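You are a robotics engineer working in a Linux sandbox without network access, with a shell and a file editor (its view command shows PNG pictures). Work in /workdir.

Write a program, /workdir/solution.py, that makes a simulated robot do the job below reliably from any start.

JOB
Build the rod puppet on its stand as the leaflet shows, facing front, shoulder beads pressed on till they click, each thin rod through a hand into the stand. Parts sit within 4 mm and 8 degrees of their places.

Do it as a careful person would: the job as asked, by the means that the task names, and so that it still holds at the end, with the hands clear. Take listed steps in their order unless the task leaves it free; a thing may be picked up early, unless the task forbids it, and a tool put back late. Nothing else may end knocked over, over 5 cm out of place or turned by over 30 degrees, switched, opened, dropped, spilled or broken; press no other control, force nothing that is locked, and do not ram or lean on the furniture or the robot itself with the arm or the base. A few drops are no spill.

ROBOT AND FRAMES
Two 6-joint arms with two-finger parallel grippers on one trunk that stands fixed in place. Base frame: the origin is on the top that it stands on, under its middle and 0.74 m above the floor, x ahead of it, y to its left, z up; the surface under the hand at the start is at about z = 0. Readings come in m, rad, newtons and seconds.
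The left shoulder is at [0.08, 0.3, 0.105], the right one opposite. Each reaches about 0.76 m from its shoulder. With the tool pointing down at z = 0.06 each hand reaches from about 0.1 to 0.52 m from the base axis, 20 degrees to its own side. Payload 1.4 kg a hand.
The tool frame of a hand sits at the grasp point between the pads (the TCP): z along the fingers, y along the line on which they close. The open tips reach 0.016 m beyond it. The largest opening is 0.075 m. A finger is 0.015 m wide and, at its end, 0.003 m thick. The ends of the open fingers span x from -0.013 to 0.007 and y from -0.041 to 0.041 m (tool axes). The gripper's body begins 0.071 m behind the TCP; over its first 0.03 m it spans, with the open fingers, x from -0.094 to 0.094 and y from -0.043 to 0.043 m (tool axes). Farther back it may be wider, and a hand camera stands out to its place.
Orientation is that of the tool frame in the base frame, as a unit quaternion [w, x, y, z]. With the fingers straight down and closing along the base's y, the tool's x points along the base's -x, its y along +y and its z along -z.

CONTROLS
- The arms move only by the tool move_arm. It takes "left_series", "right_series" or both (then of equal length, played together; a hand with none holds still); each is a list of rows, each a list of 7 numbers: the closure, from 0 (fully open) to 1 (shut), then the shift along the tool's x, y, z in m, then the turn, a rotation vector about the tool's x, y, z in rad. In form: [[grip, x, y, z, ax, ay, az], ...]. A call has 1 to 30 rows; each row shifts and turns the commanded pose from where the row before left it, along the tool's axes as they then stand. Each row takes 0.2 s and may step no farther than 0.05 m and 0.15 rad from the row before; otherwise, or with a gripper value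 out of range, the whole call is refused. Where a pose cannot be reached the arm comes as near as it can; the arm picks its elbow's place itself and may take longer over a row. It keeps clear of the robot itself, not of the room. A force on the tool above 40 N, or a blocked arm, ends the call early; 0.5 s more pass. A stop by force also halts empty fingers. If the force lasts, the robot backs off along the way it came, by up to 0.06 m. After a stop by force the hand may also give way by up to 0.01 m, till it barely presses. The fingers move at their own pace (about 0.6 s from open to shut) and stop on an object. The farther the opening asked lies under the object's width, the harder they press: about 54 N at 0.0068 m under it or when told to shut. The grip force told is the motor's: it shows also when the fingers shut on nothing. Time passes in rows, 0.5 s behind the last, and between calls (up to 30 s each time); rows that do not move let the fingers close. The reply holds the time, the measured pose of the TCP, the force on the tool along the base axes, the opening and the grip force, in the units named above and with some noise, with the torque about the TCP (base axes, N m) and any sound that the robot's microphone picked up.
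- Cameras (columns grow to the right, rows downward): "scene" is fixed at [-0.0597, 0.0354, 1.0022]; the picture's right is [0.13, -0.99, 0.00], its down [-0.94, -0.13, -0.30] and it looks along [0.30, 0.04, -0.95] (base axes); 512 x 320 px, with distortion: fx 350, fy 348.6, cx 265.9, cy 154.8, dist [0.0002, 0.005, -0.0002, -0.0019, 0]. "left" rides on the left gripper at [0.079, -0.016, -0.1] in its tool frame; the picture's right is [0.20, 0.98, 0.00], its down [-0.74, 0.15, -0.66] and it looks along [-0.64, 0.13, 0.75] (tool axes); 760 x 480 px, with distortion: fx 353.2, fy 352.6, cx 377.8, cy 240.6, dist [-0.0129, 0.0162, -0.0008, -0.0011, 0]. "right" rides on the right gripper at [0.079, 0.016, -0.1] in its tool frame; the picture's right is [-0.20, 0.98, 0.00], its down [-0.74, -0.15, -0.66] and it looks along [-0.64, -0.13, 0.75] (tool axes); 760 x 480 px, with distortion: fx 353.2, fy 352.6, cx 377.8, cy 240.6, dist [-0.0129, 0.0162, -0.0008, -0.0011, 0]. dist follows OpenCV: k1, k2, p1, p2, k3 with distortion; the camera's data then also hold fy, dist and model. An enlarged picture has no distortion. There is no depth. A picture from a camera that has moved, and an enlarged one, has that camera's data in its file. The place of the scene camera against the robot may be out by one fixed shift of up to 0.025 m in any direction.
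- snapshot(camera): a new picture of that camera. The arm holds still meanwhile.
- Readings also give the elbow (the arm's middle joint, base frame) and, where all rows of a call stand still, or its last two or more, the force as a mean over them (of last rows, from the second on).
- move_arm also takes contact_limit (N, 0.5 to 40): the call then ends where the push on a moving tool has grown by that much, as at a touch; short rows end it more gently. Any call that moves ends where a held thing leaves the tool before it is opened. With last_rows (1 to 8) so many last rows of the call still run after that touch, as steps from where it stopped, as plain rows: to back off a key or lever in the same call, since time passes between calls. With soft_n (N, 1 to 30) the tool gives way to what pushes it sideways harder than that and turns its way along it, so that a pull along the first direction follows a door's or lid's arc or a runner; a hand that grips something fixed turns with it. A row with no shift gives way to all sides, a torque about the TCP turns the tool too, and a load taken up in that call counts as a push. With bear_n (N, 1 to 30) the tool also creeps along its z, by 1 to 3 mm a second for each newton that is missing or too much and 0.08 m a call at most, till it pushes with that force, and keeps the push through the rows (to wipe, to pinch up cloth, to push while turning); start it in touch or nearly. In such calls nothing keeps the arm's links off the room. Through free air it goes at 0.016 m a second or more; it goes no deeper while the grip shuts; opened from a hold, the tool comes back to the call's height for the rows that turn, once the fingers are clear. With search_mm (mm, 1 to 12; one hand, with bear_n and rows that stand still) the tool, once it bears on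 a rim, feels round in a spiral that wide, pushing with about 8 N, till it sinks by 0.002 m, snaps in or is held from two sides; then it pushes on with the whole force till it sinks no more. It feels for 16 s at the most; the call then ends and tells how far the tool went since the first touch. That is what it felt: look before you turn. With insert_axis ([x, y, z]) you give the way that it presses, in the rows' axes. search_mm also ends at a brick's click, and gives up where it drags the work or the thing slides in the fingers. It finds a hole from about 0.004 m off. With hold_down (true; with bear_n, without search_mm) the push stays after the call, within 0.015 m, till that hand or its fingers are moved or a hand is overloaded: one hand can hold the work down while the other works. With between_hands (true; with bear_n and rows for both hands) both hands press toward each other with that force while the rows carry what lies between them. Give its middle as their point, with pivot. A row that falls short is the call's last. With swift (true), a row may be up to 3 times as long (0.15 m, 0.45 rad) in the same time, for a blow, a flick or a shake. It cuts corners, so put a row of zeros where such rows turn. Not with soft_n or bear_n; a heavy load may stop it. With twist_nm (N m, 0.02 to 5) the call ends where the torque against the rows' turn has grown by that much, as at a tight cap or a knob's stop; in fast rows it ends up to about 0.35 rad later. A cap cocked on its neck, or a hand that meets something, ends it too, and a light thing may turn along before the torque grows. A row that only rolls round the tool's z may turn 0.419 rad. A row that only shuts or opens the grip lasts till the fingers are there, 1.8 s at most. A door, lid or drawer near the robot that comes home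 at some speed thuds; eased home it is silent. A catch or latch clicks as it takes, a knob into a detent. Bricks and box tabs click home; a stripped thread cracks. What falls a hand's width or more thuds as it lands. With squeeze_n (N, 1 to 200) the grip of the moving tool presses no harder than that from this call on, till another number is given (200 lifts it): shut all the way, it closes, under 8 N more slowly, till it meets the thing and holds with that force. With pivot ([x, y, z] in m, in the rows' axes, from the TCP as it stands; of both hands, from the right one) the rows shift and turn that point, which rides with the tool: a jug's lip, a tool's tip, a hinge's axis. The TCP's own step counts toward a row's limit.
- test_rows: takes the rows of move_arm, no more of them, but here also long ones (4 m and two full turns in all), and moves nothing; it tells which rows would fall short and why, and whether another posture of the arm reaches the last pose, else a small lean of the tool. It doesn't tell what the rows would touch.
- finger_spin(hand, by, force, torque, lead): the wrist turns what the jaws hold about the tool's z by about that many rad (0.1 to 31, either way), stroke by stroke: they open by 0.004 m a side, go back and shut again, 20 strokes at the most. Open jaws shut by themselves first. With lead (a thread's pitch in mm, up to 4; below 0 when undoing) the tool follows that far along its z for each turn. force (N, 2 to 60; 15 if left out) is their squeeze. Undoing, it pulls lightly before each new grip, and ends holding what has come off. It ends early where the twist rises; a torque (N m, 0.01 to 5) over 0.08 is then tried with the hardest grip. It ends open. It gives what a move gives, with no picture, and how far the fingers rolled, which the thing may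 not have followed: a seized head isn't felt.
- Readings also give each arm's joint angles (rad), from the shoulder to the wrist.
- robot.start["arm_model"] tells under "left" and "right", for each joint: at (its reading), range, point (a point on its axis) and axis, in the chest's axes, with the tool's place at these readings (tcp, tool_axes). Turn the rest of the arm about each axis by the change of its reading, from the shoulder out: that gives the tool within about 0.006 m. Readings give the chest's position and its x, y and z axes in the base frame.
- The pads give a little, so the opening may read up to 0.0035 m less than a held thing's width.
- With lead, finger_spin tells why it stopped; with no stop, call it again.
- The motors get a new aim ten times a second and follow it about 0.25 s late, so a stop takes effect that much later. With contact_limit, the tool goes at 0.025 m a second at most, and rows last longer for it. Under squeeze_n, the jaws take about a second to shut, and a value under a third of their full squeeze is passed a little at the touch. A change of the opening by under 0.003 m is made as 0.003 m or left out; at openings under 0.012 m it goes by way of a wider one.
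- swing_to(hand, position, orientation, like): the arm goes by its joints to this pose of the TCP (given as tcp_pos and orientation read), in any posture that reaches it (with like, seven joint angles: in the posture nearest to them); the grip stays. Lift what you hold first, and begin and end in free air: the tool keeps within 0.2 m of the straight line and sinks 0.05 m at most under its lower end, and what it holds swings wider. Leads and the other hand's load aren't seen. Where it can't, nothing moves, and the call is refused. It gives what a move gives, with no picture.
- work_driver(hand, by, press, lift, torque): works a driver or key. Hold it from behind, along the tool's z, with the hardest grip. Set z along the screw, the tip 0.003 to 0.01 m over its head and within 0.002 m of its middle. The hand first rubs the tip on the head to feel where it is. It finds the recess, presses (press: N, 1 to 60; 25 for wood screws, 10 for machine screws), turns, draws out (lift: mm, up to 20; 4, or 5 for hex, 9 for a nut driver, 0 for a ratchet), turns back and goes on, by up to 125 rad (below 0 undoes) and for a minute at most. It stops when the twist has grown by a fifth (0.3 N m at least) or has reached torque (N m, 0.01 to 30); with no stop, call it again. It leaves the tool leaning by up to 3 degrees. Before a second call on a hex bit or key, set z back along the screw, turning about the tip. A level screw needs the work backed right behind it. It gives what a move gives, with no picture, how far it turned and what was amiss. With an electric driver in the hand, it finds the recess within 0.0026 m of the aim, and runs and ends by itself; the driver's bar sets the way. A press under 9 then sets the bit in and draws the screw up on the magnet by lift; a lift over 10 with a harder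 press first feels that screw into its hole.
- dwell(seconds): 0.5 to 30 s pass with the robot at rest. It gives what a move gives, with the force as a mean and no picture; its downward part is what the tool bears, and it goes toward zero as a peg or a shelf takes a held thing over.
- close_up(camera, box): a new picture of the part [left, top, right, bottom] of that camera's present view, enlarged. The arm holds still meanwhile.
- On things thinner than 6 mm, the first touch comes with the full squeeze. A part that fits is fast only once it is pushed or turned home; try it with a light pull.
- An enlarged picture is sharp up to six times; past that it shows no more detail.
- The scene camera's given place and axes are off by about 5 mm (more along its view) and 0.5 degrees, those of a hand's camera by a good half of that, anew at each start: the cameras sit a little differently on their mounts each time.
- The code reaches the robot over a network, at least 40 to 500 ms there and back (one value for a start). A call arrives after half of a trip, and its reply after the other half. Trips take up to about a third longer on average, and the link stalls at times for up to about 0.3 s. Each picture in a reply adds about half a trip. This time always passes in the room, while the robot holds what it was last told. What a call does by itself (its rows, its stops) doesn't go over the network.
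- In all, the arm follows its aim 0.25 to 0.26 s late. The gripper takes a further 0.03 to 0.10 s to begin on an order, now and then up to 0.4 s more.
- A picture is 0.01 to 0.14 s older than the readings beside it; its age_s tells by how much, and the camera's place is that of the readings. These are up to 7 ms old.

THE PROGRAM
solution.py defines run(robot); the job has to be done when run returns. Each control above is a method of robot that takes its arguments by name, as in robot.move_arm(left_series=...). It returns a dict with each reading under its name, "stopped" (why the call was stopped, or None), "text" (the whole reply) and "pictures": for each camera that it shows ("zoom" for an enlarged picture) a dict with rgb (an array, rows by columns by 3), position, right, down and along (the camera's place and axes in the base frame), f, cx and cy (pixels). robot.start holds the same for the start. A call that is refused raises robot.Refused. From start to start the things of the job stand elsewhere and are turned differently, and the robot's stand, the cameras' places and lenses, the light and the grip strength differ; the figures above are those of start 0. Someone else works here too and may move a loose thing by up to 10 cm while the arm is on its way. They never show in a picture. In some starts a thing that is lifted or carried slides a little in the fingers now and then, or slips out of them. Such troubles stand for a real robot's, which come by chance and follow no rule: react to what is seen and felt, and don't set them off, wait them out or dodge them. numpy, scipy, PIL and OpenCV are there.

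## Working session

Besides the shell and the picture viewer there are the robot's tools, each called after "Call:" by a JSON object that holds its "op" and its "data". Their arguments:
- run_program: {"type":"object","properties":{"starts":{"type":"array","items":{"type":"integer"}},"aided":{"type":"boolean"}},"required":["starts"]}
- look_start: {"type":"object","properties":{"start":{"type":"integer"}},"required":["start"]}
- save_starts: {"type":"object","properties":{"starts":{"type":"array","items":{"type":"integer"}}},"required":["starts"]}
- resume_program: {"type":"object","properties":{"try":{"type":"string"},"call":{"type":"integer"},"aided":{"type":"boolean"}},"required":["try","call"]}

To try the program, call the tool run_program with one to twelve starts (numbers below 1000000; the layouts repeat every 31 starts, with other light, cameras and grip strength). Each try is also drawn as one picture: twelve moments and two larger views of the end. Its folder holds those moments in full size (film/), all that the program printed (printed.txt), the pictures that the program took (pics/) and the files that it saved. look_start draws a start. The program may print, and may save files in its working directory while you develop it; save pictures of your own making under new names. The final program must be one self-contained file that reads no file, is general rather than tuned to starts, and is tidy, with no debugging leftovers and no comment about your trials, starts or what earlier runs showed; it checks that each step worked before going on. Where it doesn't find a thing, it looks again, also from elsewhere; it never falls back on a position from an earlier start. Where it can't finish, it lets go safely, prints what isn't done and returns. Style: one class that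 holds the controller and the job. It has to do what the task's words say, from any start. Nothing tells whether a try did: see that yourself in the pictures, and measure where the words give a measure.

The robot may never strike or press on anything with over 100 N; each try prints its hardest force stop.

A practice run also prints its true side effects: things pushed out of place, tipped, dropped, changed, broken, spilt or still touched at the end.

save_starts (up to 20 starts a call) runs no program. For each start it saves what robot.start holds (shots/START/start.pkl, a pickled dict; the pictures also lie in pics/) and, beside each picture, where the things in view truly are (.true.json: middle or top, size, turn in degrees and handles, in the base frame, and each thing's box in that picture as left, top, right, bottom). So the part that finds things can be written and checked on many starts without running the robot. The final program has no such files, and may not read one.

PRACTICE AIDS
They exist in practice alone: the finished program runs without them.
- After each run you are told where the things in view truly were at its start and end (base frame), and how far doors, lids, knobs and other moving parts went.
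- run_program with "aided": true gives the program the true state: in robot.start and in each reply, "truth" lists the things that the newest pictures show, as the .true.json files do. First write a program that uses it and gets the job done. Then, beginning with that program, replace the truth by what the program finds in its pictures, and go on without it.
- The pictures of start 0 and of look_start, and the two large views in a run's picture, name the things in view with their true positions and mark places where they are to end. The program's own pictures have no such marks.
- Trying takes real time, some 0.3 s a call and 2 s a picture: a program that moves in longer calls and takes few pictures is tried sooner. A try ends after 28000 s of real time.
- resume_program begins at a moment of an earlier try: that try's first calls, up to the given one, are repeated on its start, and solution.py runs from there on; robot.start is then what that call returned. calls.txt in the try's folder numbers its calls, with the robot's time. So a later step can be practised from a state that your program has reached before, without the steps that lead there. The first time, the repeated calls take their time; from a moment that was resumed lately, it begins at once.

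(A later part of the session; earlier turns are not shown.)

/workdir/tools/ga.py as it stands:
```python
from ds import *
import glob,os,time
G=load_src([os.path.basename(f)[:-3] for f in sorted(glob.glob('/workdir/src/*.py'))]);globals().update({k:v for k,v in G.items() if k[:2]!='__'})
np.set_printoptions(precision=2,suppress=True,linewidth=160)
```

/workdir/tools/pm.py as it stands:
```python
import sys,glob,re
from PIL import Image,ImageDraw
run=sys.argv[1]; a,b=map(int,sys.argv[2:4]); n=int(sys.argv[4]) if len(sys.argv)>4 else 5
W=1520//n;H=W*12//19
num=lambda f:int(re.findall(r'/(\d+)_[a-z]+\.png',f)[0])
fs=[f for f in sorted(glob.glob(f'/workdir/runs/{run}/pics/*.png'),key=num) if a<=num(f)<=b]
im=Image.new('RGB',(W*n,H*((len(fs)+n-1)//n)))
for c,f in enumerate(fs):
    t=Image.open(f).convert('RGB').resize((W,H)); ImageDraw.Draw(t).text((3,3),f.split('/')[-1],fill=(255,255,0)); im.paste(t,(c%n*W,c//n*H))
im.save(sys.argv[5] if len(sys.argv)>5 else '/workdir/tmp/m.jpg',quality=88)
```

```bash
cd /workdir && cat src/b_parts.py && cat tools/dev.py && grep -n "def approach_height" -A6 src/*.py; grep -h "sticks in its holder" runs/*/log.txt | wc -l; grep -l "sticks in its holder" runs/*/log.txt
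```

```text
# ---------------------------------------------------------------- the things of the job

# Each colour's shades: redness, blueness and brightness (see tones), then their deviations.
SHADES = {
    TABLE: [(0.01, 0.00, -0.07, 0.05, 0.05, 0.24)],
    WOOD: [(-0.16, -0.03, 0.53, 0.04, 0.04, 0.20), (-0.19, -0.12, 0.54, 0.05, 0.15, 0.20),
           (-0.09, -0.16, -0.02, 0.05, 0.10, 0.25), (-0.08, -0.32, -0.1, 0.05, 0.08, 0.25)],
    GOLD: [(0.08, -0.74, -0.19, 0.05, 0.08, 0.22), (-0.02, -0.59, 0.03, 0.05, 0.09, 0.19),
           (-0.10, -0.51, 0.34, 0.04, 0.07, 0.20), (-0.16, -0.33, 0.65, 0.06, 0.11, 0.24)],
    RED: [(0.66, -0.09, -0.99, 0.10, 0.12, 0.28), (0.50, 0.10, -0.57, 0.11, 0.10, 0.22),
          (0.30, 0.25, 0.01, 0.11, 0.05, 0.22)],
    GREEN: [(-0.49, -0.21, -0.80, 0.11, 0.07, 0.19), (-0.71, -0.05, -0.05, 0.09, 0.09, 0.30)],
    BLUE: [(-0.23, 0.42, -0.74, 0.09, 0.11, 0.29), (-0.47, 0.58, -0.37, 0.07, 0.06, 0.38)],
    WHITE: [(-0.20, 0.08, 0.18, 0.05, 0.05, 0.28), (-0.26, 0.16, 0.69, 0.04, 0.05, 0.22)],
    BLACK: [(-0.09, 0.11, -1.08, 0.10, 0.09, 0.28)],
    BROWN: [(0.06, -0.08, -0.63, 0.04, 0.05, 0.24), (-0.03, 0.03, -0.27, 0.05, 0.06, 0.19),
            (0.12, -0.15, -1.15, 0.07, 0.10, 0.25)],
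    BATIK: [(0.15, -0.22, -0.93, 0.04, 0.07, 0.18), (0.05, -0.08, -0.75, 0.06, 0.07, 0.18),
            (-0.21, 0.12, 0.12, 0.05, 0.05, 0.21), (-0.08, 0.02, -0.27, 0.04, 0.05, 0.18),
            (-0.27, 0.16, 0.75, 0.04, 0.03, 0.15), (0.08, -0.17, -0.3, 0.04, 0.04, 0.14)],
    GREY: [(-0.29, 0.25, -0.15, 0.06, 0.08, 0.40), (-0.15, 0.10, -0.7, 0.07, 0.09, 0.30)],
    BORE: [(-0.12, 0.06, -1.20, 0.11, 0.30, 0.48), (-0.86, -0.18, -0.95, 0.06, 0.08, 0.35),
           (0.12, -0.05, -1.6, 0.08, 0.12, 0.30)],
}

# Each thing's origin is at the foot of its axis; z is up and x is its front.
STAND_TOP = 26
SOCKET_FLOOR = 6
HAND_HOLES = {"red arm": (45.3, -40.5, STAND_TOP), "blue arm": (45.3, 40.5, STAND_TOP)}
ROD_HOLES = {"main rod": (-5, -75, SOCKET_FLOOR), "first thin rod": (-5, 0, SOCKET_FLOOR),
             "second thin rod": (-5, 70, SOCKET_FLOOR)}
POSTS = {arm: (-12, 40 * side, 72) for arm, side in (("red arm", -1), ("blue arm", 1))}
SHOULDERS = {arm: (0, 29 * side, 32) for arm, side in (("red arm", -1), ("blue arm", 1))}
HAND_RING = np.array([45.6, 10.1, -36.4])
PIN = [(3.0, 0, WOOD), (3.0, 19.7, WOOD), (2.0, 21.2, WOOD), (0, 21.5)]
SLEEVE = [(3.3, 0, GOLD), (7.7, 0, GOLD), (7.8, 11.6, GOLD), (6.8, 13.2, GOLD), (3.3, 13.2, BORE), (3.3, 0)]
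BEAD = [(0, 0, RED), (5.5, 0, RED), (7.0, 2.1, RED), (7.2, 10.7, RED), (6.4, 11.9, GOLD), (3.2, 15, GOLD), (0, 15)]
TORSO = (lathe([(6.3, 0, GREEN), (11, 0, GREEN), (11, 50, GREEN), (6.3, 50, BORE), (6.3, 0)])
         + [c for side in (-1, 1) for c in
            lathe([(12.0, 0, GREEN), (11.9, 9.8, GREEN), (14.4, 30.1, GREEN), (14.3, 42.8, GREEN), (10.5, 49.9)], (0, 3.8 * side, 0))
            + disc(4, (0, 10.4 * side, 49.8), GREEN) + [c for x in (-5, 5) for c in disc(3.6, (x, 8.7 * side, 49.8), GREEN)]
            + limb((0, 16 * side, 26.9), (0, 26 * side, 27.1), 5.0, 5.5, [(0, GREEN)])
            + lathe([(0, 21, GOLD), (4.6, 22.7, GOLD), (7.8, 28, GOLD), (7.7, 32, GOLD), (3.0, 32)], (0, 29 * side, 0))])


def puppet_arm(side, cuff):
    shoulder, elbow, hand = (0, 14.0 * side, 2.9), (-2.5, 17.1 * side, -36.0), HAND_RING * [1, side, 1] - 9.5 * UP
    return shape(lathe(SLEEVE)
                 + limb((0, 7 * side, 8.3), shoulder, 4.2, 5.7, [(0, WHITE)]) + ball(shoulder, 5.8, WHITE)
                 + limb(shoulder, elbow, 5.2, 4.0, [(0, WHITE), (13.9, cuff), (23.7, WHITE)]) + ball(elbow, 4.6, WHITE)
                 + limb(elbow, (40, 10.9 * side, -41.9), 4.4, 3.0, [(0, WHITE), (21.0, cuff), (37.5, WHITE)])
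                 + lathe([(3.6, 0, WHITE), (5.9, 0, WHITE), (6.8, 1.6, WHITE), (6.8, 7.5, WHITE), (5.5, 9.8, WHITE),
                          (3.6, 9.4, WHITE), (3.6, 0)], hand)
                 + ball((52.8, 10.0 * side, -41.4), 4.3, WHITE))


SHAPES = {
    "stand": shape(
        disc(6.3, (0, 0, STAND_TOP), BORE) + [c for at in HAND_HOLES.values() for c in disc(3.0, at, BORE)],
        [box((-45, 68), (-70, 70), (0, STAND_TOP), BROWN),
         box((-11.5, 11.5), (70, 92), (0, 3), GREY), box((-11.5, 11.5), (-92, -70), (0, 3), GREY)]),
    "leaflet": shape([], [block([(x, y, z) for x, z in ((0, 0), (-186, 266), (-194, 266), (-194, 0)) for y in (-210, 210)], NOTHING)]),
    "rod holder": shape([c for at, radius in zip(ROD_HOLES.values(), (6.3, 3, 3)) for c in disc(radius, at + 20 * UP, BORE)],
                        [box((-35, 35), (-110, 110), (0, 26), WOOD)]),
    "arm holder": shape(
        [c for x, y, z in POSTS.values() for c in lathe([(7.5, 15, WOOD), (7.5, z, WOOD), (2.4, z, WOOD), (2.4, 84, WOOD), (0, 84)], (x, y, 0))],
        [box((-30, 30), (-85, 85), (0, 15.1), WOOD)]),
    "main rod": shape(lathe([(0, 0, WOOD), (4.5, 0, WOOD), (6, 2.7, WOOD), (6, 187.3, WOOD), (4.5, 190, WOOD), (0, 190)])),
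    "thin rod": shape(lathe([(0, 0, WOOD), (1.5, 0, WOOD), (2.5, 2, WOOD), (2.5, 110, BROWN), (6.0, 112.5, BROWN), (6.0, 124.2, BROWN),
                             (3.1, 128, BROWN), (0, 128)])),
    "skirt": shape(lathe([(6.3, 0, WOOD), (28.4, 0, BATIK), (23.3, 39, BATIK), (17.6, 78, WOOD), (6.3, 78, BORE), (6.3, 0)])),
    "sash": shape(lathe([(7.3, 0, RED), (18.0, 0, RED), (19.7, 1.6, RED), (19.9, 2.7, GOLD), (20, 4.3, RED),
                         (20, 9.7, GOLD), (19.9, 11.3, RED), (19.7, 12.4, RED), (18.0, 14, RED),
                         (7.3, 14, BORE), (6.4, 13, BORE), (6.4, 1, BORE), (7.3, 0)])),
    "torso": shape(TORSO + [c for at in SHOULDERS.values() for c in lathe(PIN, at)]),
    "beaded torso": shape(TORSO + [c for at in SHOULDERS.values() for c in lathe(SLEEVE, at) + lathe(BEAD, at + 13.5 * UP)]),
    "red arm": puppet_arm(-1, RED),
    "blue arm": puppet_arm(1, BLUE),
    "bead": shape(lathe(BEAD)),
    "collar": shape(lathe([(6.3, 0, BLUE), (17.2, 0, BLUE), (17.0, 9.0, GOLD), (9.3, 12, GOLD), (6.3, 12, BORE), (6.3, 0)])),
    "head": shape(
        lathe([(0, 0, WHITE), (11.9, 0, WHITE), (10.7, 14.0, WHITE), (11, 20)])
        + lathe([(9.2, 14, WHITE), (14.3, 20, WHITE), (16.5, 28, WHITE), (17.0, 38, WHITE), (15.2, 51)], (3.3, 0, 0))
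        + [c for side in (-1, 1) for c in
           lathe([(16.4, 47.7, GOLD), (19.4, 54, GOLD), (19.1, 58.9, GOLD), (0, 60.0)], (2.4 * side, 0, 0))]
        + lathe([(5.0, 59, WOOD), (5.0, 69.2, WOOD), (3.7, 72, WOOD), (0, 72)])
        + lathe([(7.1, 17, BLACK), (14.0, 24, BLACK), (17.7, 34, BLACK), (16.9, 44, BLACK), (15.7, 51)], (-7.6, 0, 0))
        + limb((17.8, 0, 42), (26.2, 0, 31.4), 1.9, 2.5, [(0, WHITE)]) + ball((26.6, 0, 31.0), 2.6, WHITE)
        + limb((-23.0, 0, 32.0), (-30.2, 0, 44.5), 6.5, 4.8, [(0, BLACK)]) + ball((-30.2, 0, 44.7), 4.7, BLACK)
        + limb((-29.6, 0, 44.6), (-24.8, 0, 53.4), 4.5, 2.6, [(0, BLACK)])
        + [c for side in (-1, 1) for c in
           lathe([(0, 25.3, GOLD), (5.7, 31, GOLD), (6.9, 38, GOLD), (6.0, 45, GOLD), (0, 49.0)], (-3.3, 15.2 * side, 0))]),
    "crown": shape(lathe([(0, 0, GOLD), (18.1, 0, GOLD), (18.6, 12.2, GOLD), (15.5, 16.0, RED),
                          (16.2, 22.1, RED), (14.6, 24.5, GOLD), (8.9, 32.1, GOLD), (4.1, 36.0, GOLD), (5.7, 38.0, GOLD), (2.0, 42, GOLD), (0, 42)])),
}
PLUG = shape(ball((0, 0, 6), 6.2, NOTHING))
ROUND = {"main rod", "thin rod", "skirt", "sash", "bead", "collar", "crown"}

# The walls, and the back of the table with its tins, as seen from the stand, which is screwed to the table.
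SURROUNDINGS = [box((-500, -395), (-1500, 700), (0, 1500), NOTHING), box((-500, 1000), (595, 700), (0, 1500), NOTHING),
                box((-400, -240), (260, 600), (0, 56), NOTHING)]
LEAFLET_FOOT = (-187, -3, 0)
WORK_LOW, WORK_HIGH = np.array([-320, -580]), np.array([400, 580])


def seated(kind, parent, seat, depth, above=None):
    return Record(kind=kind, parent=parent, seat=np.array(seat, float), depth=depth, above=above or parent)


# The parts in the leaflet's order: what each goes on, where it sits on that, how deep it slides to get there,
# and which part it then lies just above.
STEPS = {
    "main rod": seated("main rod", "stand", (0, 0, SOCKET_FLOOR), 20),
    "skirt": seated("skirt", "main rod", (0, 0, 20), 170, "stand"),
    "sash": seated("sash", "main rod", (0, 0, 98), 92, "skirt"),
    "torso": seated("torso", "main rod", (0, 0, 112), 78, "sash"),
    "red arm": seated("red arm", "torso", SHOULDERS["red arm"], 21.5),
    "blue arm": seated("blue arm", "torso", SHOULDERS["blue arm"], 21.5),
    "first bead": seated("bead", "torso", SHOULDERS["red arm"] + 13.5 * UP, 8, "red arm"),
    "second bead": seated("bead", "torso", SHOULDERS["blue arm"] + 13.5 * UP, 8, "blue arm"),
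    "collar": seated("collar", "main rod", (0, 0, 162), 28, "torso"),
    "head": seated("head", "main rod", (0, 0, 174), 16, "collar"),
    "crown": seated("crown", "head", (0, 0, 60), 12),
    "first thin rod": seated("thin rod", "stand", HAND_HOLES["red arm"] - 20 * UP, 20, "red arm"),
    "second thin rod": seated("thin rod", "stand", HAND_HOLES["blue arm"] - 20 * UP, 20, "blue arm"),
}
HOLDERS = {"rod holder": ROD_HOLES, "arm holder": POSTS}
HOLDER_OF = {name: holder for holder, parts in HOLDERS.items() for name in parts}


def thing_at(kind, frame, doubt=None):
    return Record(kind=kind, shape=SHAPES[kind], pose=frame, doubt=doubt, support=0.0, shown=0)
"""dev harness: log.txt, fit overlays (ov/), state pickles per step (state_<step>.pkl) for resume (tmp/resume.txt = path of state)"""
import os
os.environ['OPENBLAS_NUM_THREADS']='1'
from dv import overlay
from ga import *
import traceback
from judge import judge
cv2.setNumThreads(1)
S=Record(calls=0,t=0,n=0,reply=None,steps=0,plays=[],truths=[])
def log(*a):
    with open('log.txt','a') as f: print('%4d %4.0f'%(S.calls,S.t),*a,file=f)
def v(x,p=1): return '('+' '.join('%.*f'%(p,a) for a in np.ravel(x))+')'
class Spy:
    def __init__(s,r): s.r=r;s.start=r.start;s.Refused=r.Refused
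    def __getattr__(s,n):
        def call(**k):
            try: r=getattr(s.r,n)(**k)
            except s.Refused as e: log('REFUSED',n,str(e)[:200]);raise
            S.calls+=1;S.t=r.get('t',S.t)
            if 'left_opening' in r: S.reply=r
            if r.get('truth'): S.truths.append((S.calls,n,r['truth']))
            if r.get('stopped'): log('STOPPED',r['stopped'])
            for l in r['text'].split('\n'):
                if any(w in l.lower() for w in('heard','short','clear of')): log('TEXT',l[:200])
            return r
        return call
def wrap(name,before=None,after=None):
    f=getattr(PuppetBuilder,name,None)
    if not f: return
    def g(b,*a,**k):
        if before: before(b,*a,**k)
        try: r=f(b,*a,**k)
        except Setback as e:
            if not hasattr(e,'seen'): e.seen=1;log('SETBACK',name,type(e).__name__,e)
            raise
        if after: after(r,b,*a,**k)
        return r
    setattr(PuppetBuilder,name,g)
def force(arm): return v(S.reply[arm.side+'_contact_force'],0)
def ov(b,tag,things,views):
    os.makedirs('ov',exist_ok=True);ims=[]
    for w in views:
        im=(255*(w.rgb/255)**.8).astype(np.uint8)
        for t,c in zip(things[::-1],((0,255,255),(255,0,255),(0,255,0))):
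            for p in project(w,visible_edges(t,w,[o for o in b.around()+w.robot if o is not t]).points): cv2.circle(im,(int(p[0]*16),int(p[1]*16)),16,c,-1,cv2.LINE_AA,4)
        ims.append(im[:,120:640] if im.shape[1]>700 else im)
    if ims: mont('ov/%04d_%s.jpg'%(S.calls,tag),ims,len(ims))
_fit=G['fit']
def fit2(m,views,things):
    p=[t.pose for t in m];dd=[t.doubt for t in m];_fit(m,views,things)
    if S.steps and m:
        os.makedirs('fits',exist_ok=True)
        V=[Record(**{**vars(w),'order':0,'sighting':0,'rgb':cv2.imencode('.jpg',w.rgb[...,::-1],[cv2.IMWRITE_JPEG_QUALITY,97,cv2.IMWRITE_JPEG_SAMPLING_FACTOR,cv2.IMWRITE_JPEG_SAMPLING_FACTOR_444])[1]}) for w in views]
        f='fits/%04d_%s.pkl'%(S.calls,m[-1].kind.replace(' ',''))
        if not os.path.exists(f): pickle.dump((m,V,things,list(zip(p,dd))),open(f,'wb'))
        log('  fit',''.join(w.camera[0] for w in views),*['%s s%d/%d d%s r%s'%(t.kind,100*t.support,t.shown,v(t.pose[:3,3]-q[:3,3]),v(np.degrees(Rotation.from_matrix(t.pose[:3,:3]@q[:3,:3].T).as_rotvec()))) for t,q in zip(m,p)]);ov(S.b,m[-1].kind.replace(' ',''),m,views)
G['fit']=fit2
def save(b,name):
    S.steps+=1
    r=b.robot;b.robot=None;f='state_%s.pkl'%name.replace(' ','_');pickle.dump((vars(b),S.calls),open(f+'2'*os.path.exists(f),'wb'));b.robot=r;log('=== STEP',name,'cpu %.0f'%time.process_time())
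def pl(p,b,n): log('plan',n,p.arm.side,'tilt %d w%d cost %.1f at%s'%(np.degrees(np.arcsin(p.grip.tool[2,0])),p.grip.width,p.cost,v(p.start[:3,3],0)),'spot'+v(p.spot[:2,3],0) if getattr(p,'spot',None) is not None else '','turn %s %.0f'%(p.turn.name,np.degrees(p.turn.heading-yaw_of(b.things[p.turn.name].pose))) if p.turn else '')
wrap('persist',lambda b,f,*a:f.__name__=='g' or save(b,f.__name__[0]+' '+(a or ['end'])[0]));wrap('forget',lambda b,t:log('FORGET',t.kind));wrap('plan',None,pl);wrap('plan_turn',None,pl)
wrap('find',None,lambda r,b,n,*a,**k:log('find',n,n in b.things,r and ('%.2f'%r.merit,v(r.pose[:3,3],0))))
wrap('explore',None,lambda r,b,V,h:log('explore',len(h),[(w.camera,getattr(w,'located',0)) for w in r]))
wrap('carry',None,lambda r,b,arm,f,h,*a,**k:log('  carry %.1f'%h,v(upright(0,0,yaw_of(f))[:3,:3]@r),'F',force(arm),'op %.1f'%arm.opening))
wrap('pick',None,lambda r,b,p:log('picked op %.1f'%p.arm.opening,'off',v(apply(p.arm.grip@p.grip.tool,PAD)-PAD)))
wrap('measure',None,lambda r,b,arm,par,m,*a:log(' measured',v(arm.held.pose[:3,3]-r[:3,3]),'tilt',v(np.degrees(arm.held.pose[:2,2])),v(np.degrees(r[:2,2]))))
def hm(r,b,n):
    o=invert(b.seat_of(n))@b.things[n].pose
    log('home',n,'top',v(o[:2,2]*115),'h %.1f'%o[2,3],'' if STEPS[n].kind in ROUND else 'yaw %.1f'%np.degrees(yaw_of(o)),'| yaws',*['%.0f'%np.degrees(yaw_of(invert(b.things['stand'].pose)@b.things[k].pose)) for k in('torso','red arm','blue arm','head') if k in b.built],'| true',report(b))
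wrap('check_seat',None,hm);wrap('is_in',None,lambda r,*a:log('is_in',r));wrap('press',None,lambda r,*a:log('press',r))
def report(b,full=False):
    if not S.truths: return ''
    return judge(S.truths,full)
_al=G['align']
def al(view,*a):
    p=view.pose;_al(view,*a)
    if length((view.pose-p)[:3,3])>6: log('  align',view.camera,v((view.pose-p)[:3,3]))
G['align']=al
wrap('let_go',lambda b,*a:log('let go'))
_cm=G['chest_mark']
def cm(*a):
    r=_cm(*a);log('chest %.2f'%r);return r
G['chest_mark']=cm
_play=PuppetBuilder.play
def play2(b,arm,P,*a,**k):
    q0,c0=arm.joints,arm.command
    try: return _play(b,arm,P,*a,**k)
    finally:
        r=S.reply;S.plays.append(dict(call=S.calls,side=arm.side,q0=q0,c0=c0,P=np.array(P),q=arm.joints,F=r[arm.side+'_contact_force'],T=r[arm.side+'_ft_torque'],raw=r[arm.side+'_joint angles'],by=[f.name for f in traceback.extract_stack() if f.filename=='src'],held=arm.held and arm.held.kind,text=r['text'],other=b.other(arm).joints))
PuppetBuilder.play=play2
del run
def run(robot):
    r=Spy(robot)
    try:
        if robot.start.get('t',99)>1:
            w=open('/workdir/tmp/resume.txt').read().split();k=os.getcwd().split('start')[1].split('_')[0]
            d,S.calls=pickle.load(open('/workdir/runs/'+[x for x in w if x.split('/')[0].split('start')[1].split('_')[0]==k][0],'rb'))
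            b=S.b=PuppetBuilder.__new__(PuppetBuilder);vars(b).update(d);b.robot=r
            for t in b.things.values(): t.shape=SHAPES[t.kind]
            for a in b.arms: a.daring=getattr(a,"daring",0);a.attempts=a.stops=0;b.lifted=set()
            b.take_readings(r.dwell(seconds=0.5))
        else:
            b=S.b=PuppetBuilder(r)
            if not os.path.exists('/workdir/tmp/exp.py'): b.look_around()
        if os.path.exists('/workdir/tmp/exp.py'): exec(open('/workdir/tmp/exp.py').read(),{**globals(),'b':b});return
        b.build();b.clear_hands();r.snapshot(camera='scene');print('done');log('END',report(b,True))
    except Exception as e:
        log('ERROR',[(f.name,f.lineno) for f in traceback.extract_tb(e.__traceback__) if f.filename=="src"],repr(e));print(b.built[-1:],repr(e))
    pickle.dump(S.plays,open('plays.pkl','wb'));pickle.dump(S.truths,open('truths.pkl','wb'))
src/h_choosing.py:45:def approach_height(kind):
src/h_choosing.py-46-    return max(height_of(kind) - HOLDS[kind][0].at[2] + 30, 40)
src/h_choosing.py-47-
src/h_choosing.py-48-
src/h_choosing.py-49-def tool_holding(at, closing, tilt):
src/h_choosing.py-50-    """The tool's pose with its pads at a point; a tilt below zero puts the camera under the hand."""
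src/h_choosing.py-51-    turn = rotation(UP * np.radians(closing + 90)) @ rotation([0, -np.radians(tilt), 0]) * [1, -1, -1]
0
```

```bash
cd /workdir; ls runs | sed 's/_start.*//' | sort | uniq -c | tr '\n' ' '; grep -hE "^ *[0-9]+ +[0-9]+ +fit [lr] (rod|arm) holder" runs/029*/log.txt | awk '{print $5,$7}' | paste - - | sort | tr '\n' ';' | cut -c1-2500; cat tools/fits.py
```

```text
      1 002       1 003       1 004       3 005       3 006       5 007      12 008       2 009       1 010       2 011       1 012       6 013       1 014       1 015       4 016       6 017       2 018      12 019      12 020       3 021      12 022      11 023      11 024      12 025      11 026      12 027      12 028      12 029      11 030 arm s51/123	arm s22/224;arm s53/153	arm s18/214;arm s54/144	arm s21/260;arm s55/112	arm s18/225;arm s55/260	arm s25/216;arm s57/147	arm s37/116;arm s60/120	arm s30/222;arm s60/236	arm s34/237;arm s61/195	arm s25/213;arm s61/98	arm s23/149;arm s62/129	arm s26/151;arm s62/161	arm s31/133;arm s63/94	arm s17/101;arm s65/141	arm s33/154;arm s65/186	arm s35/173;arm s65/235	arm s25/231;arm s66/260	arm s29/202;arm s67/139	arm s37/126;arm s68/140	arm s24/154;arm s68/145	arm s22/241;arm s69/145	arm s19/228;arm s69/189	arm s30/166;arm s70/247	arm s34/233;arm s74/125	arm s22/159;rod s0/0	rod s0/0;rod s0/0	rod s0/0;rod s0/0	rod s0/0;rod s0/0	rod s0/0;rod s0/0	rod s0/0;rod s0/0	rod s0/0;rod s0/0	rod s0/0;rod s0/0	rod s0/0;rod s0/0	rod s0/0;rod s0/0	rod s0/0;rod s0/0	rod s0/0;rod s0/0	rod s0/0;rod s0/0	rod s0/0;rod s0/0	rod s0/0;rod s0/0	rod s0/0;rod s0/0	rod s11/33;rod s0/0	rod s11/34;rod s0/0	rod s13/20;rod s0/0	rod s14/49;rod s0/0	rod s16/42;rod s0/0	rod s22/22;rod s0/0	rod s22/96;rod s0/0	rod s25/19;rod s0/0	rod s25/35;rod s0/0	rod s25/61;rod s0/0	rod s26/11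;rod s0/0	rod s27/48;rod s0/0	rod s29/42;rod s0/0	rod s3/23;rod s0/0	rod s30/34;rod s0/0	rod s37/12;rod s0/0	rod s4/20;rod s0/0	rod s5/22;rod s0/0	rod s6/10;rod s0/0	rod s7/18;rod s0/0	rod s8/41;rod s0/0	rod s9/29;
from ga import *
def loadfit(f):
    m,V,things,pri=pickle.load(open(f,'rb'))
    for v in V: v.rgb=cv2.imdecode(v.rgb,1)[...,::-1].copy()
    for t in [*things,*m]:
        if hasattr(t,'kind'): t.shape=SHAPES[t.kind]
    return m,V,things,pri
def draw(things,w,others,size=380):
    E=[visible_edges(t,w,[o for o in others+w.robot if o is not t]) for t in things];P=project(w,E[-1].points)
    if len(P)<3: return np.zeros((size,size,3),np.uint8)
    m=(P.min(0)+P.max(0))/2;k=size/(np.ptp(P,axis=0).max()*1.25+8);A=np.array([[k,0,size/2-k*m[0]],[0,k,size/2-k*m[1]]])
    im=cv2.warpAffine(w.rgb,A,(size,size),flags=cv2.INTER_CUBIC);im=(255*(im/255)**0.75).astype(np.uint8)
    for e in E:
        for p in project(w,e.points)@A[:,:2].T+A[:,2]: cv2.circle(im,(int(p[0]*16),int(p[1]*16)),14,(0,255,255),-1,cv2.LINE_AA,4)
    return im
```

```bash
cd /workdir && cat src/h_choosing.py && cat src/g_planning.py
```

```text
# ---------------------------------------------------------------- choosing grips and viewpoints

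def hold(at, width, closing=(0,), cost=0.0, tilt=60, firm=True):
    """A way to hold a thing: the pads' middle, the width there, and the lines of closing in degrees from its x.

    The hand had better not tilt by more than the given degrees. Only a firm hold will do for lifting."""
    return Record(at=np.array(at, float), width=width, closing=closing, cost=cost, tilt=tilt, firm=firm)


def arm_holds(side):
    return [hold((0, 0, 12.5), 15.5, (-15, 0, 15)), hold((0, 0, 13.5), 15.5, (-30, 30), 0.7),
            hold(HAND_RING * [1, side, 1] - 2 * UP, 13.5, (75, 90, 105), 2.5, firm=False)]


HOLDS = {
    "main rod": [hold((0, 0, z), 12) for z in (150, 164, 178)],
    "thin rod": [hold((0, 0, 120), 12)],
    "skirt": [hold((0, 0, z), 58 - 0.27 * z, cost=(z - 48) / 30) for z in (48, 58, 68)],
    "sash": [hold((0, 0, 11.5), 39)],
    "torso": [hold((0, 0, 38), 29), hold((0, 0, 45), 64, (90,), 1)]
             + [hold((0, y, 45), 6, range(-60, 61, 15), 1.5) for y in (-29, 29)],
    "red arm": arm_holds(-1),
    "blue arm": arm_holds(1),
    "bead": [hold((0, 0, 13), 14, tilt=35)],
    "collar": [hold((0, 0, 11), 34)],
    "head": [hold((0, 0, 71.5), 10, range(0, 180, 15)), hold((0, 0, 57), 38.5, (0,), 1.5), hold((0, 0, 57), 43, (90,), 1.5)],
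    "crown": [hold((0, 0, 11.5), 37)],
}
# How a hand may reach for a hold: its tilt in degrees, and how far it stays back.
STANDING_REACHES = [(tilt, 0) for tilt in range(-72, 37, 6)]
LYING_REACHES = [(tilt, back) for tilt in (-132, -114, *range(-96, 97, 12), 114, 132) for back in (0, 4.5)]
SPINS = np.array([upright(0, 0, yaw) for yaw in np.radians(np.arange(0, 360, 10))])
HOVER = 18


def height_of(kind):
    return SHAPES[kind].rims[:, 2].max()


def foot_radius(kind):
    rims = SHAPES[kind].rims
    return rims[np.abs(rims[:, 2]) < 3, 6].max()


def approach_height(kind):
    return max(height_of(kind) - HOLDS[kind][0].at[2] + 30, 40)


def tool_holding(at, closing, tilt):
    """The tool's pose with its pads at a point; a tilt below zero puts the camera under the hand."""
    turn = rotation(UP * np.radians(closing + 90)) @ rotation([0, -np.radians(tilt), 0]) * [1, -1, -1]
    return pose(turn, at) @ shift(-PAD)


def grip_table(rows):
    return np.rec.array(rows, dtype=[("tool", float, (4, 4)), ("width", float), ("cost", float)])


@functools.cache
def grips_of(kind, standing=True, lifting=True, leaning=0):
    """The tool poses, in a thing's frame, with which a hand may hold it; the width and awkwardness of each.

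    The hand may lean to one side by so many tenths of a radian. It then needs less room beside the robot's body,
    but tips the thing as it closes."""
    rows, reaches = [], STANDING_REACHES if standing else LYING_REACHES
    for way in [way for way in HOLDS[kind] if way.firm or not lifting]:
        balls = np.concatenate([hand_balls(side, way.width + spare) for side, spare in zip(SIDES, (3, 12))])
        margins = balls[:, 3] + 0.08 * np.maximum(-balls[:, 2], 0)
        for closing, half, (tilt, back) in itertools.product(way.closing, [0] if kind in ROUND else [0, 180], reaches):
            tool, cost = tool_holding(way.at, closing + half, tilt) @ shift(-back * UP), way.cost + back + (tilt / way.tilt) ** 2
            if (gap_to_shape(SHAPES[kind], apply(tool, balls[:, :3])) - np.where(balls[:, 2] > -60, balls[:, 3], margins)).min() > 0.2:
                rows += [(tool @ pose(rotation([lean, 0, 0]), PAD) @ shift(-PAD), way.width, cost + 30 * abs(lean))
                         for lean in np.arange(-leaning, leaning + 1) / 10]
    return grip_table(rows)


def present_grips(arm):
    """The grip that a hand has on its load and, as it is not known to the millimetre, the same a little higher."""
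    return grip_table([(shift(rise * UP) @ invert(arm.grip), arm.width, rise) for rise in (0, 1.5, 3)])


def opening_for(arm, width):
    """How far the fingers stand apart on their way to and from a grip of this width."""
    return np.minimum(width + np.where(width < 8, 12, 16) * max(1 - 0.035 * arm.daring, 0.55), WIDEST)


def stroke_costs(arm, tools, openings, rise, things):
    """How awkward it is to move the tool straight up from each pose and back; infinite where that cannot be done."""
    joints = np.array([joints_for(arm, shift(height * UP) @ tools) for height in np.linspace(0, rise, 2 + int(rise / 45))])
    room = joint_room(joints).min(0)
    far = length(tools[:, :2, 3] - arm_base(arm.side)[:2])
    costs = np.where(room > max(0.07 - 0.004 * arm.daring, 0.015), 0.25 / np.clip(room, 0.03, 0.5) + (far / 450) ** 2, np.inf)
    for trouble in arm.shunned:
        costs += np.fmax(6 - 16 * np.abs(joints - trouble).max(2).min(0), 0)
    sight = np.linspace(arm.mount[:3, 3], PAD, 8)[1:-2]
    demands = [(postures, (), 0.04, np.inf) for postures in joints] + [(joints[0], sight, 0.04, 4), (joints[0], sight, 0.12, 1.5)]
    for postures, load, flare, price in demands:
        left = np.flatnonzero(np.isfinite(costs))
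        for some in np.array_split(left, len(left) // 300 + 1):
            costs[some] += np.where(arm_clearance(arm, postures[some], openings[some], things, 2, load, flare) > 0.7, 0, price)
    return costs


def pressing_costs(arm, tools):
    """How badly each pose suits a push downwards: the farther aside of the soft wrist the pads lie, the more it bends."""
    heights = (tool_at(arm, joints_for(arm, tools)[:, None] + np.eye(7, 6)[3:] / 1000) @ [*PAD, 1])[..., 2]
    levers = 1000 * np.abs(heights - heights[:, 3:]).max(1)
    return (np.fmax(levers - 75, 0) / 35) ** 2


def best_strokes(arm, kind, frames, grips, rise, things, pressing=False):
    """For a thing in each of some poses, held with each grip: the least cost, and its pose spun to give that."""
    spun = np.asarray(frames)[:, None] @ (SPINS if kind in ROUND else SPINS[:1])
    tools = spun[:, :, None] @ grips.tool
    level, costs = np.abs(tools[..., 2, 1]) < min(0.12 + 0.025 * arm.daring, 0.45), np.full(tools.shape[:3], np.inf)
    costs[level] = stroke_costs(arm, tools[level], (opening_for(arm, grips.width) * level)[level], rise, things)
    if pressing:
        costs[level] += pressing_costs(arm, tools[level])
    return Record(costs=costs.min(1), poses=spun[np.arange(len(spun))[:, None], costs.argmin(1)])


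def viewpoints(arm, point, things, steepness, chance):
    """Postures, well clear of the things, in which an arm's camera faces a point. The nearest come first.

    Where there are few of them, the point may lie farther from the picture's middle."""
    for count, up, sideways, gap in ((5000, 0.36, 0.4, 45), (30000, 0.45, 0.65, 32)):
        back = chance.normal(size=(count, 3))
        back[:, 2] = steepness * np.abs(back[:, 2])
        along, distance = -unit(back), np.sort(chance.uniform(140, 520, count))
        right = unit(np.cross(along, chance.normal(size=(count, 3))))
        cameras = np.tile(np.eye(4), (count, 1, 1))
        aside = rotation(chance.uniform((-up, -sideways, 0), (0, sideways, 0), (count, 3)))
        cameras[:, :3, :3] = np.stack([right, np.cross(along, right), along], -1) @ aside
        cameras[:, :3, 3] = point - along * distance[:, None]
        joints = joints_for(arm, cameras @ invert(arm.mount))
        joints = joints[joint_room(joints) > 0.12]
        joints = joints[arm_clearance(arm, joints, WIDEST, things, gap + 1) > gap]
        if len(joints) >= 12:
            break
    return joints


def edge_knowledge(thing, view, things, point, reach):
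    """The inverse covariance of a thing's place, as its edges near a point would give it in a view."""
    edges = visible_edges(thing, view, [other for other in [*things, *view.robot] if other is not thing])
    normals = edges.normals[length(edges.points - point) < reach]
    floor = np.hypot(0.1, 0.4 * length(point - view.pose[:3, 3]) / view.f)
    return np.linalg.inv(np.linalg.inv(normals.T @ normals / 0.6 ** 2 + 1e-4 * np.eye(3)) + floor ** 2 * np.eye(3))


def vagueness(knowledge):
    """How uncertain the places of some things are against each other, in mm; their heights count less."""
    return np.sqrt(np.diag(np.linalg.inv(knowledge + np.eye(3) / 9).sum(0)) @ [1, 1, 0.2])
# ---------------------------------------------------------------- keeping clear

def beads_along(start, end, radius, count):
    return [(*place, radius) for place in np.linspace(start, end, count)]


# Balls (x, y, z, radius) that cover the links, in the frames that link_frames gives.
LINK_BALLS = [np.array(balls) for balls in (
    beads_along((0, 0, -150), (0, 0, -50), 45, 3) + [(0, 0, 0, 55)],
    beads_along((-45, 0, -215), (-8, 0, -50), 48, 4) + [(0, 0, 0, 48)],
    [(-15, 0, -35, 45), (-25, 0, 0, 48)],
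    [ball for y in (-35, -12, 12, 35) for ball in beads_along((-84, y, -78), (-6, y, -78), 18, 4)]
    + beads_along((-44, 0, -115), (-44, 0, -185), 36, 3) + [(-84, 0, -102, 20)] + beads_along((0, 0, -124), (64, 0, -118), 15, 4))]


def finger_balls():
    balls = []
    for z in (14, 10, 5, -1, -8, -16, -25, -35, -46, -58):
        least, thickness = (np.interp(-z, -FINGER[:, 0], column) for column in FINGER.T[1:])
        radius = thickness / 2
        balls += beads_along((least + radius, radius, z), (7.5 - radius, radius, z), radius, 4 if z > 0 else 6)
    return np.array(balls)


FINGER_BALLS = finger_balls()


def hand_balls(side, opening):
    finger = FINGER_BALLS + [0, opening / 2, 0, 0]
    return np.r_[finger, finger * [1, -1, 1, 1], LINK_BALLS[3], [(85, -17 * SIDES[side], -112, 20)]]


def thing_balls(thing):
    points = line_points(thing.shape, np.array([500.0, 0, 0]), 9)[0]
    return points[np.unique(points // 7, axis=0, return_index=True)[1]]


@functools.lru_cache(64)
def hand_shape(side, opening):
    fingers = [block([(x, way * (opening / 2 + y), z) for z, least, thick in FINGER[first:last] for x in (least, 7.5)
                      for y in (0, thick)], GREY) for way in (-1, 1) for first, last in ((0, 3), (2, 4), (3, 6))]
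    camera = -17 * SIDES[side]
    return shape(lathe([(29, -90, GREY), (29, -200, GREY), (0, -200)], (-44, 0, 0))
                 + limb((-16, 0, -125), (85, camera, -120), 9, 9, [(0, GREY)]),
                 [*fingers, box((-96, 7), (-48, 48), (-90, -61), GREY), box((-95, -72), (-20, 20), (-111, -90), GREY),
                  box((76, 100), (camera - 13, camera + 13), (-127, -109), GREY)])


LINK_SHAPES = [shape([cone for *at, radius in balls for cone in ball(at, radius - 4, GREY)]) for balls in LINK_BALLS[:3]]
TURRET = shape(lathe([(58, 0, GREY), (45, 20, GREY), (58, 110, GREY), (40, 160, GREY), (0, 160)]))
PLATES = shape([], [block([(60 + x * 35, 300 * side + y * half, z) for x in (-1, 1) for y in (-1, 1)
                           for half, z in ((101, 0), (101, 20), (35, 58))], GREY) for side in (-1, 1)])
MAST = shape(lathe([(52, 0, GREY), (52, 18, GREY), (30, 55, GREY), (25, 100, GREY), (0, 100)])
             + limb((0, 0, 85), (-160, 0, 540), 20, 26, [(0, GREY)]), [box((-220, -60), (-70, 70), (560, 700), GREY)])
# Rounded boxes (frame, two corners, berth) about the robot's body, which an arm refuses to take its hand into.
BODY_ZONES = [*((shift(arm_base(side)), (-35, -105, -200), (35, 105, -50), 8) for side in SIDES),
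              (np.eye(4), (-30, -8, -100), (11, 8, 33), 47), (np.eye(4), 0, 81 * UP, 38),
              (pose(rotation([0, -0.34, 0]), (34, 0, 0)), 0, 600 * UP, 25)]
UPPER_ARM_ZONES = [(-272 * UP, -220 * UP, 50), ((0, -33, -240), (0, 33, 0), 31)]


def arm_things(arm, joints, opening):
    """An arm as things that hide, or stand in the way of, others. The last is its hand."""
    frames = link_frames(arm.side, joints + arm.offsets)
    return [Record(shape=form, pose=arm.footing @ frame, berth=12)
            for form, frame in zip([*LINK_SHAPES, hand_shape(arm.side, round(opening))], frames)]


def clearance(centres, radii, things, enough):
    """For each row of balls, the least gap to the things and to the table, counted up to what is enough."""
    gaps = np.minimum((centres[..., 2] - radii).min(1), enough)
    for thing in things:
        sizes = radii + getattr(thing, "berth", 0)
        squares = ((centres - apply(thing.pose, thing.shape.middle)) ** 2).sum(2)
        rows, columns = np.nonzero(squares < (thing.shape.radius + sizes + enough) ** 2)
        if len(rows):
            found = gap_to_shape(thing.shape, apply(invert(thing.pose), centres[rows, columns]))
            np.minimum.at(gaps, rows, found - sizes[columns])
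    return gaps


def own_gap(side, joints, centres, radii):
    """For each posture, how far the hand's balls keep from the zones about the robot that it will not enter."""
    elbow, _, wrist, tool = link_frames(side, joints)
    gaps = length(wrist[:, :2, 3] - arm_base(side)[:2]) - 58
    for frame, low, high, berth in BODY_ZONES + [(elbow, *zone) for zone in UPPER_ARM_ZONES]:
        frames = invert(frame) @ tool
        middles = frames[:, :3] @ [-10, 0, -90, 1]
        near = length(middles - np.clip(middles, low, high)) < berth + 200
        local = apply_each(frames[near], np.broadcast_to(centres, (len(near), *centres.shape[1:]))[near])
        gaps[near] = np.minimum(gaps[near], (length(local - np.clip(local, low, high)) - radii).min(1) - berth)
    return gaps


def arm_clearance(arm, joints, opening, things, enough, load=(), flare=0.0):
    """The least gap of an arm, and of its load's points (tool frame), in each posture.

    With a flare, the arm counts as thicker by that share of the distance from its fingertips."""
    hand = np.r_[hand_balls(arm.side, 0), np.c_[np.reshape(load, (-1, 3)), np.ones(len(load))]]
    finger = np.r_[np.repeat([1, -1], len(FINGER_BALLS)), np.zeros(len(hand) - 2 * len(FINGER_BALLS))]
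    opened = hand[:, :3] + np.outer(opening, finger)[..., None] * [0, 0.5, 0]
    frames = arm.footing @ np.array(link_frames(arm.side, joints + arm.offsets))
    centres = np.concatenate(list(map(apply_each, frames, [*(balls[:, :3] for balls in LINK_BALLS[:3]), opened])), 1)
    radii = np.r_[np.concatenate(LINK_BALLS[:3])[:, 3] + 200 * flare,
                  hand[:, 3] + flare * np.maximum(length((hand[:, :3] - PAD)[:, ::2]) - 10, 0)]
    own = own_gap(arm.side, joints, opened, hand[:, 3]) + 0.35 * arm.daring - 110 * flare
    return np.minimum(clearance(centres, radii, things, enough), 1.5 * own)


JOINT_LEVER = np.array([400, 400, 350, 250, 200, 130])


def between(start, end, stride):
    """Postures from just after the start to the end, such that no point moves much more than a stride."""
    count = int(np.ceil(max(length((end - start) * JOINT_LEVER) / stride, 1)))
    return np.linspace(start, end, count + 1)[1:]


def find_way(start, goal, gap_of, wanted):
    """Postures that lead from start to goal with a good gap to everything, or None."""
    ends = np.array([start, goal])
    end_gaps = gap_of(ends, wanted)

    def free_steps(a, b):
        path = between(a, b, 12)
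        needed = (end_gaps - 3 + 0.12 * length((path[:, None] - ends) * JOINT_LEVER)).min(1)
        blocked = np.flatnonzero(gap_of(path, wanted) < np.minimum(needed, wanted - 3))
        return (path[:max(blocked[0] - 1, 0)], False) if len(blocked) else (path, True)

    def grow(tree, towards):
        branch = min(tree, key=lambda branch: length((branch[-1] - towards) * JOINT_LEVER))
        steps, arrived = free_steps(branch[-1], towards)
        if len(steps):
            tree.append([*branch, steps[-1]])
        return len(steps), arrived

    if free_steps(start, goal)[1]:
        return [goal]
    chance, trees, ways = np.random.default_rng(0), ([[start]], [[goal]]), []
    for turn in range(600):
        near = ends[turn % 2] + chance.random() ** 2 * (ends[1 - turn % 2] - ends[turn % 2])
        near = near + (chance.normal(size=6) * 70 - [0, 90, 30, 0, 0, 0]) / JOINT_LEVER * chance.uniform(0.3, 1 + turn / 200)
        if grow(trees[turn % 2], np.clip(near, JOINT_LOW + 0.06, JOINT_HIGH - 0.06))[0]:
            if grow(trees[1 - turn % 2], trees[turn % 2][-1][-1])[1]:
                ways.append(trees[0][-1] + trees[1][-1][-2::-1])
        if len(ways) >= 3:
            break
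    if not ways:
        return None
    way = min(ways, key=lambda way: length(np.diff(way, axis=0) * JOINT_LEVER).sum())
    short = [start]
    while len(way) > 1:
        way = way[next(k for k in range(len(way) - 1, 0, -1) if k == 1 or free_steps(way[0], way[k])[1]):]
        short.append(way[0])
    return short[1:]
```

```bash
cd /workdir && grep -l "holder_follows" -r tmp tools --include=*.py | xargs ls -la --time-style=full-iso | cut -c30-; ls -la --time-style=full-iso -d runs/02[0-9]_* | awk '{print $7,$9}' | sed 's/\.[0-9]* / /' | awk '{k=substr($2,6,3); if(k!=p) print; p=k}'; for r in 023 024 025 026 027 028 029; do echo $r; grep -HE "^ *[0-9]+ +[0-9]+ +fit [lr] (rod|arm) holder" runs/${r}_*/log.txt | awk '{print $1,$2,$6,$8}' | paste - - | awk '{split($4,a,"[s/]"); split($8,b,"[s/]"); if (b[2]>a[2] && b[2]>33) print}'; done; ls -t tools | head -30 | tr '\n' ' '
```

```text
77 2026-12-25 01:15:08.870896129 +0000 tmp/final.py
27 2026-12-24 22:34:25.475278500 +0000 tmp/src_028/k_job.py
21 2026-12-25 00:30:21.283182068 +0000 tmp/src_029/k_job.py
87 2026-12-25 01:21:51.956735079 +0000 tmp/src_030/k_job.py
31 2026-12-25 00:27:53.558411447 +0000 tools/mock.py
13:27:07 runs/020_start31
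13:48:03 runs/021_start33
14:58:51 runs/022_start31
15:44:24 runs/023_start16
17:01:38 runs/024_start0
18:42:28 runs/025_start0
20:14:19 runs/026_start146
21:19:51 runs/027_start62
23:21:10 runs/028_start0
01:07:04 runs/029_start104
023
024
025
026
027
028
runs/028_start5/log.txt: 83 rod s0/0	runs/028_start5/log.txt: 83 rod s35/37
runs/028_start9/log.txt: 77 rod s23/7	runs/028_start9/log.txt: 77 rod s36/67
029
runs/029_start72/log.txt: 706 rod s0/0	runs/029_start72/log.txt: 706 rod s37/12
pm.py rescans.py lastz2.py lastz.py __pycache__ mbead.py dev.py stt.py mock.py mlying.py tlying.py tfind.py cases.py replay.py undef.py tplan3.py ovm.py tr.py st.sh build.sh judge.py zf.py pfit2.py fits.py lg.sh tplan.py tplan2.py ed.py ref.py cover.py 
```

```bash
cd /workdir && python tools/pm.py 030_start30 240 300 6
```

```text
(no output)
```

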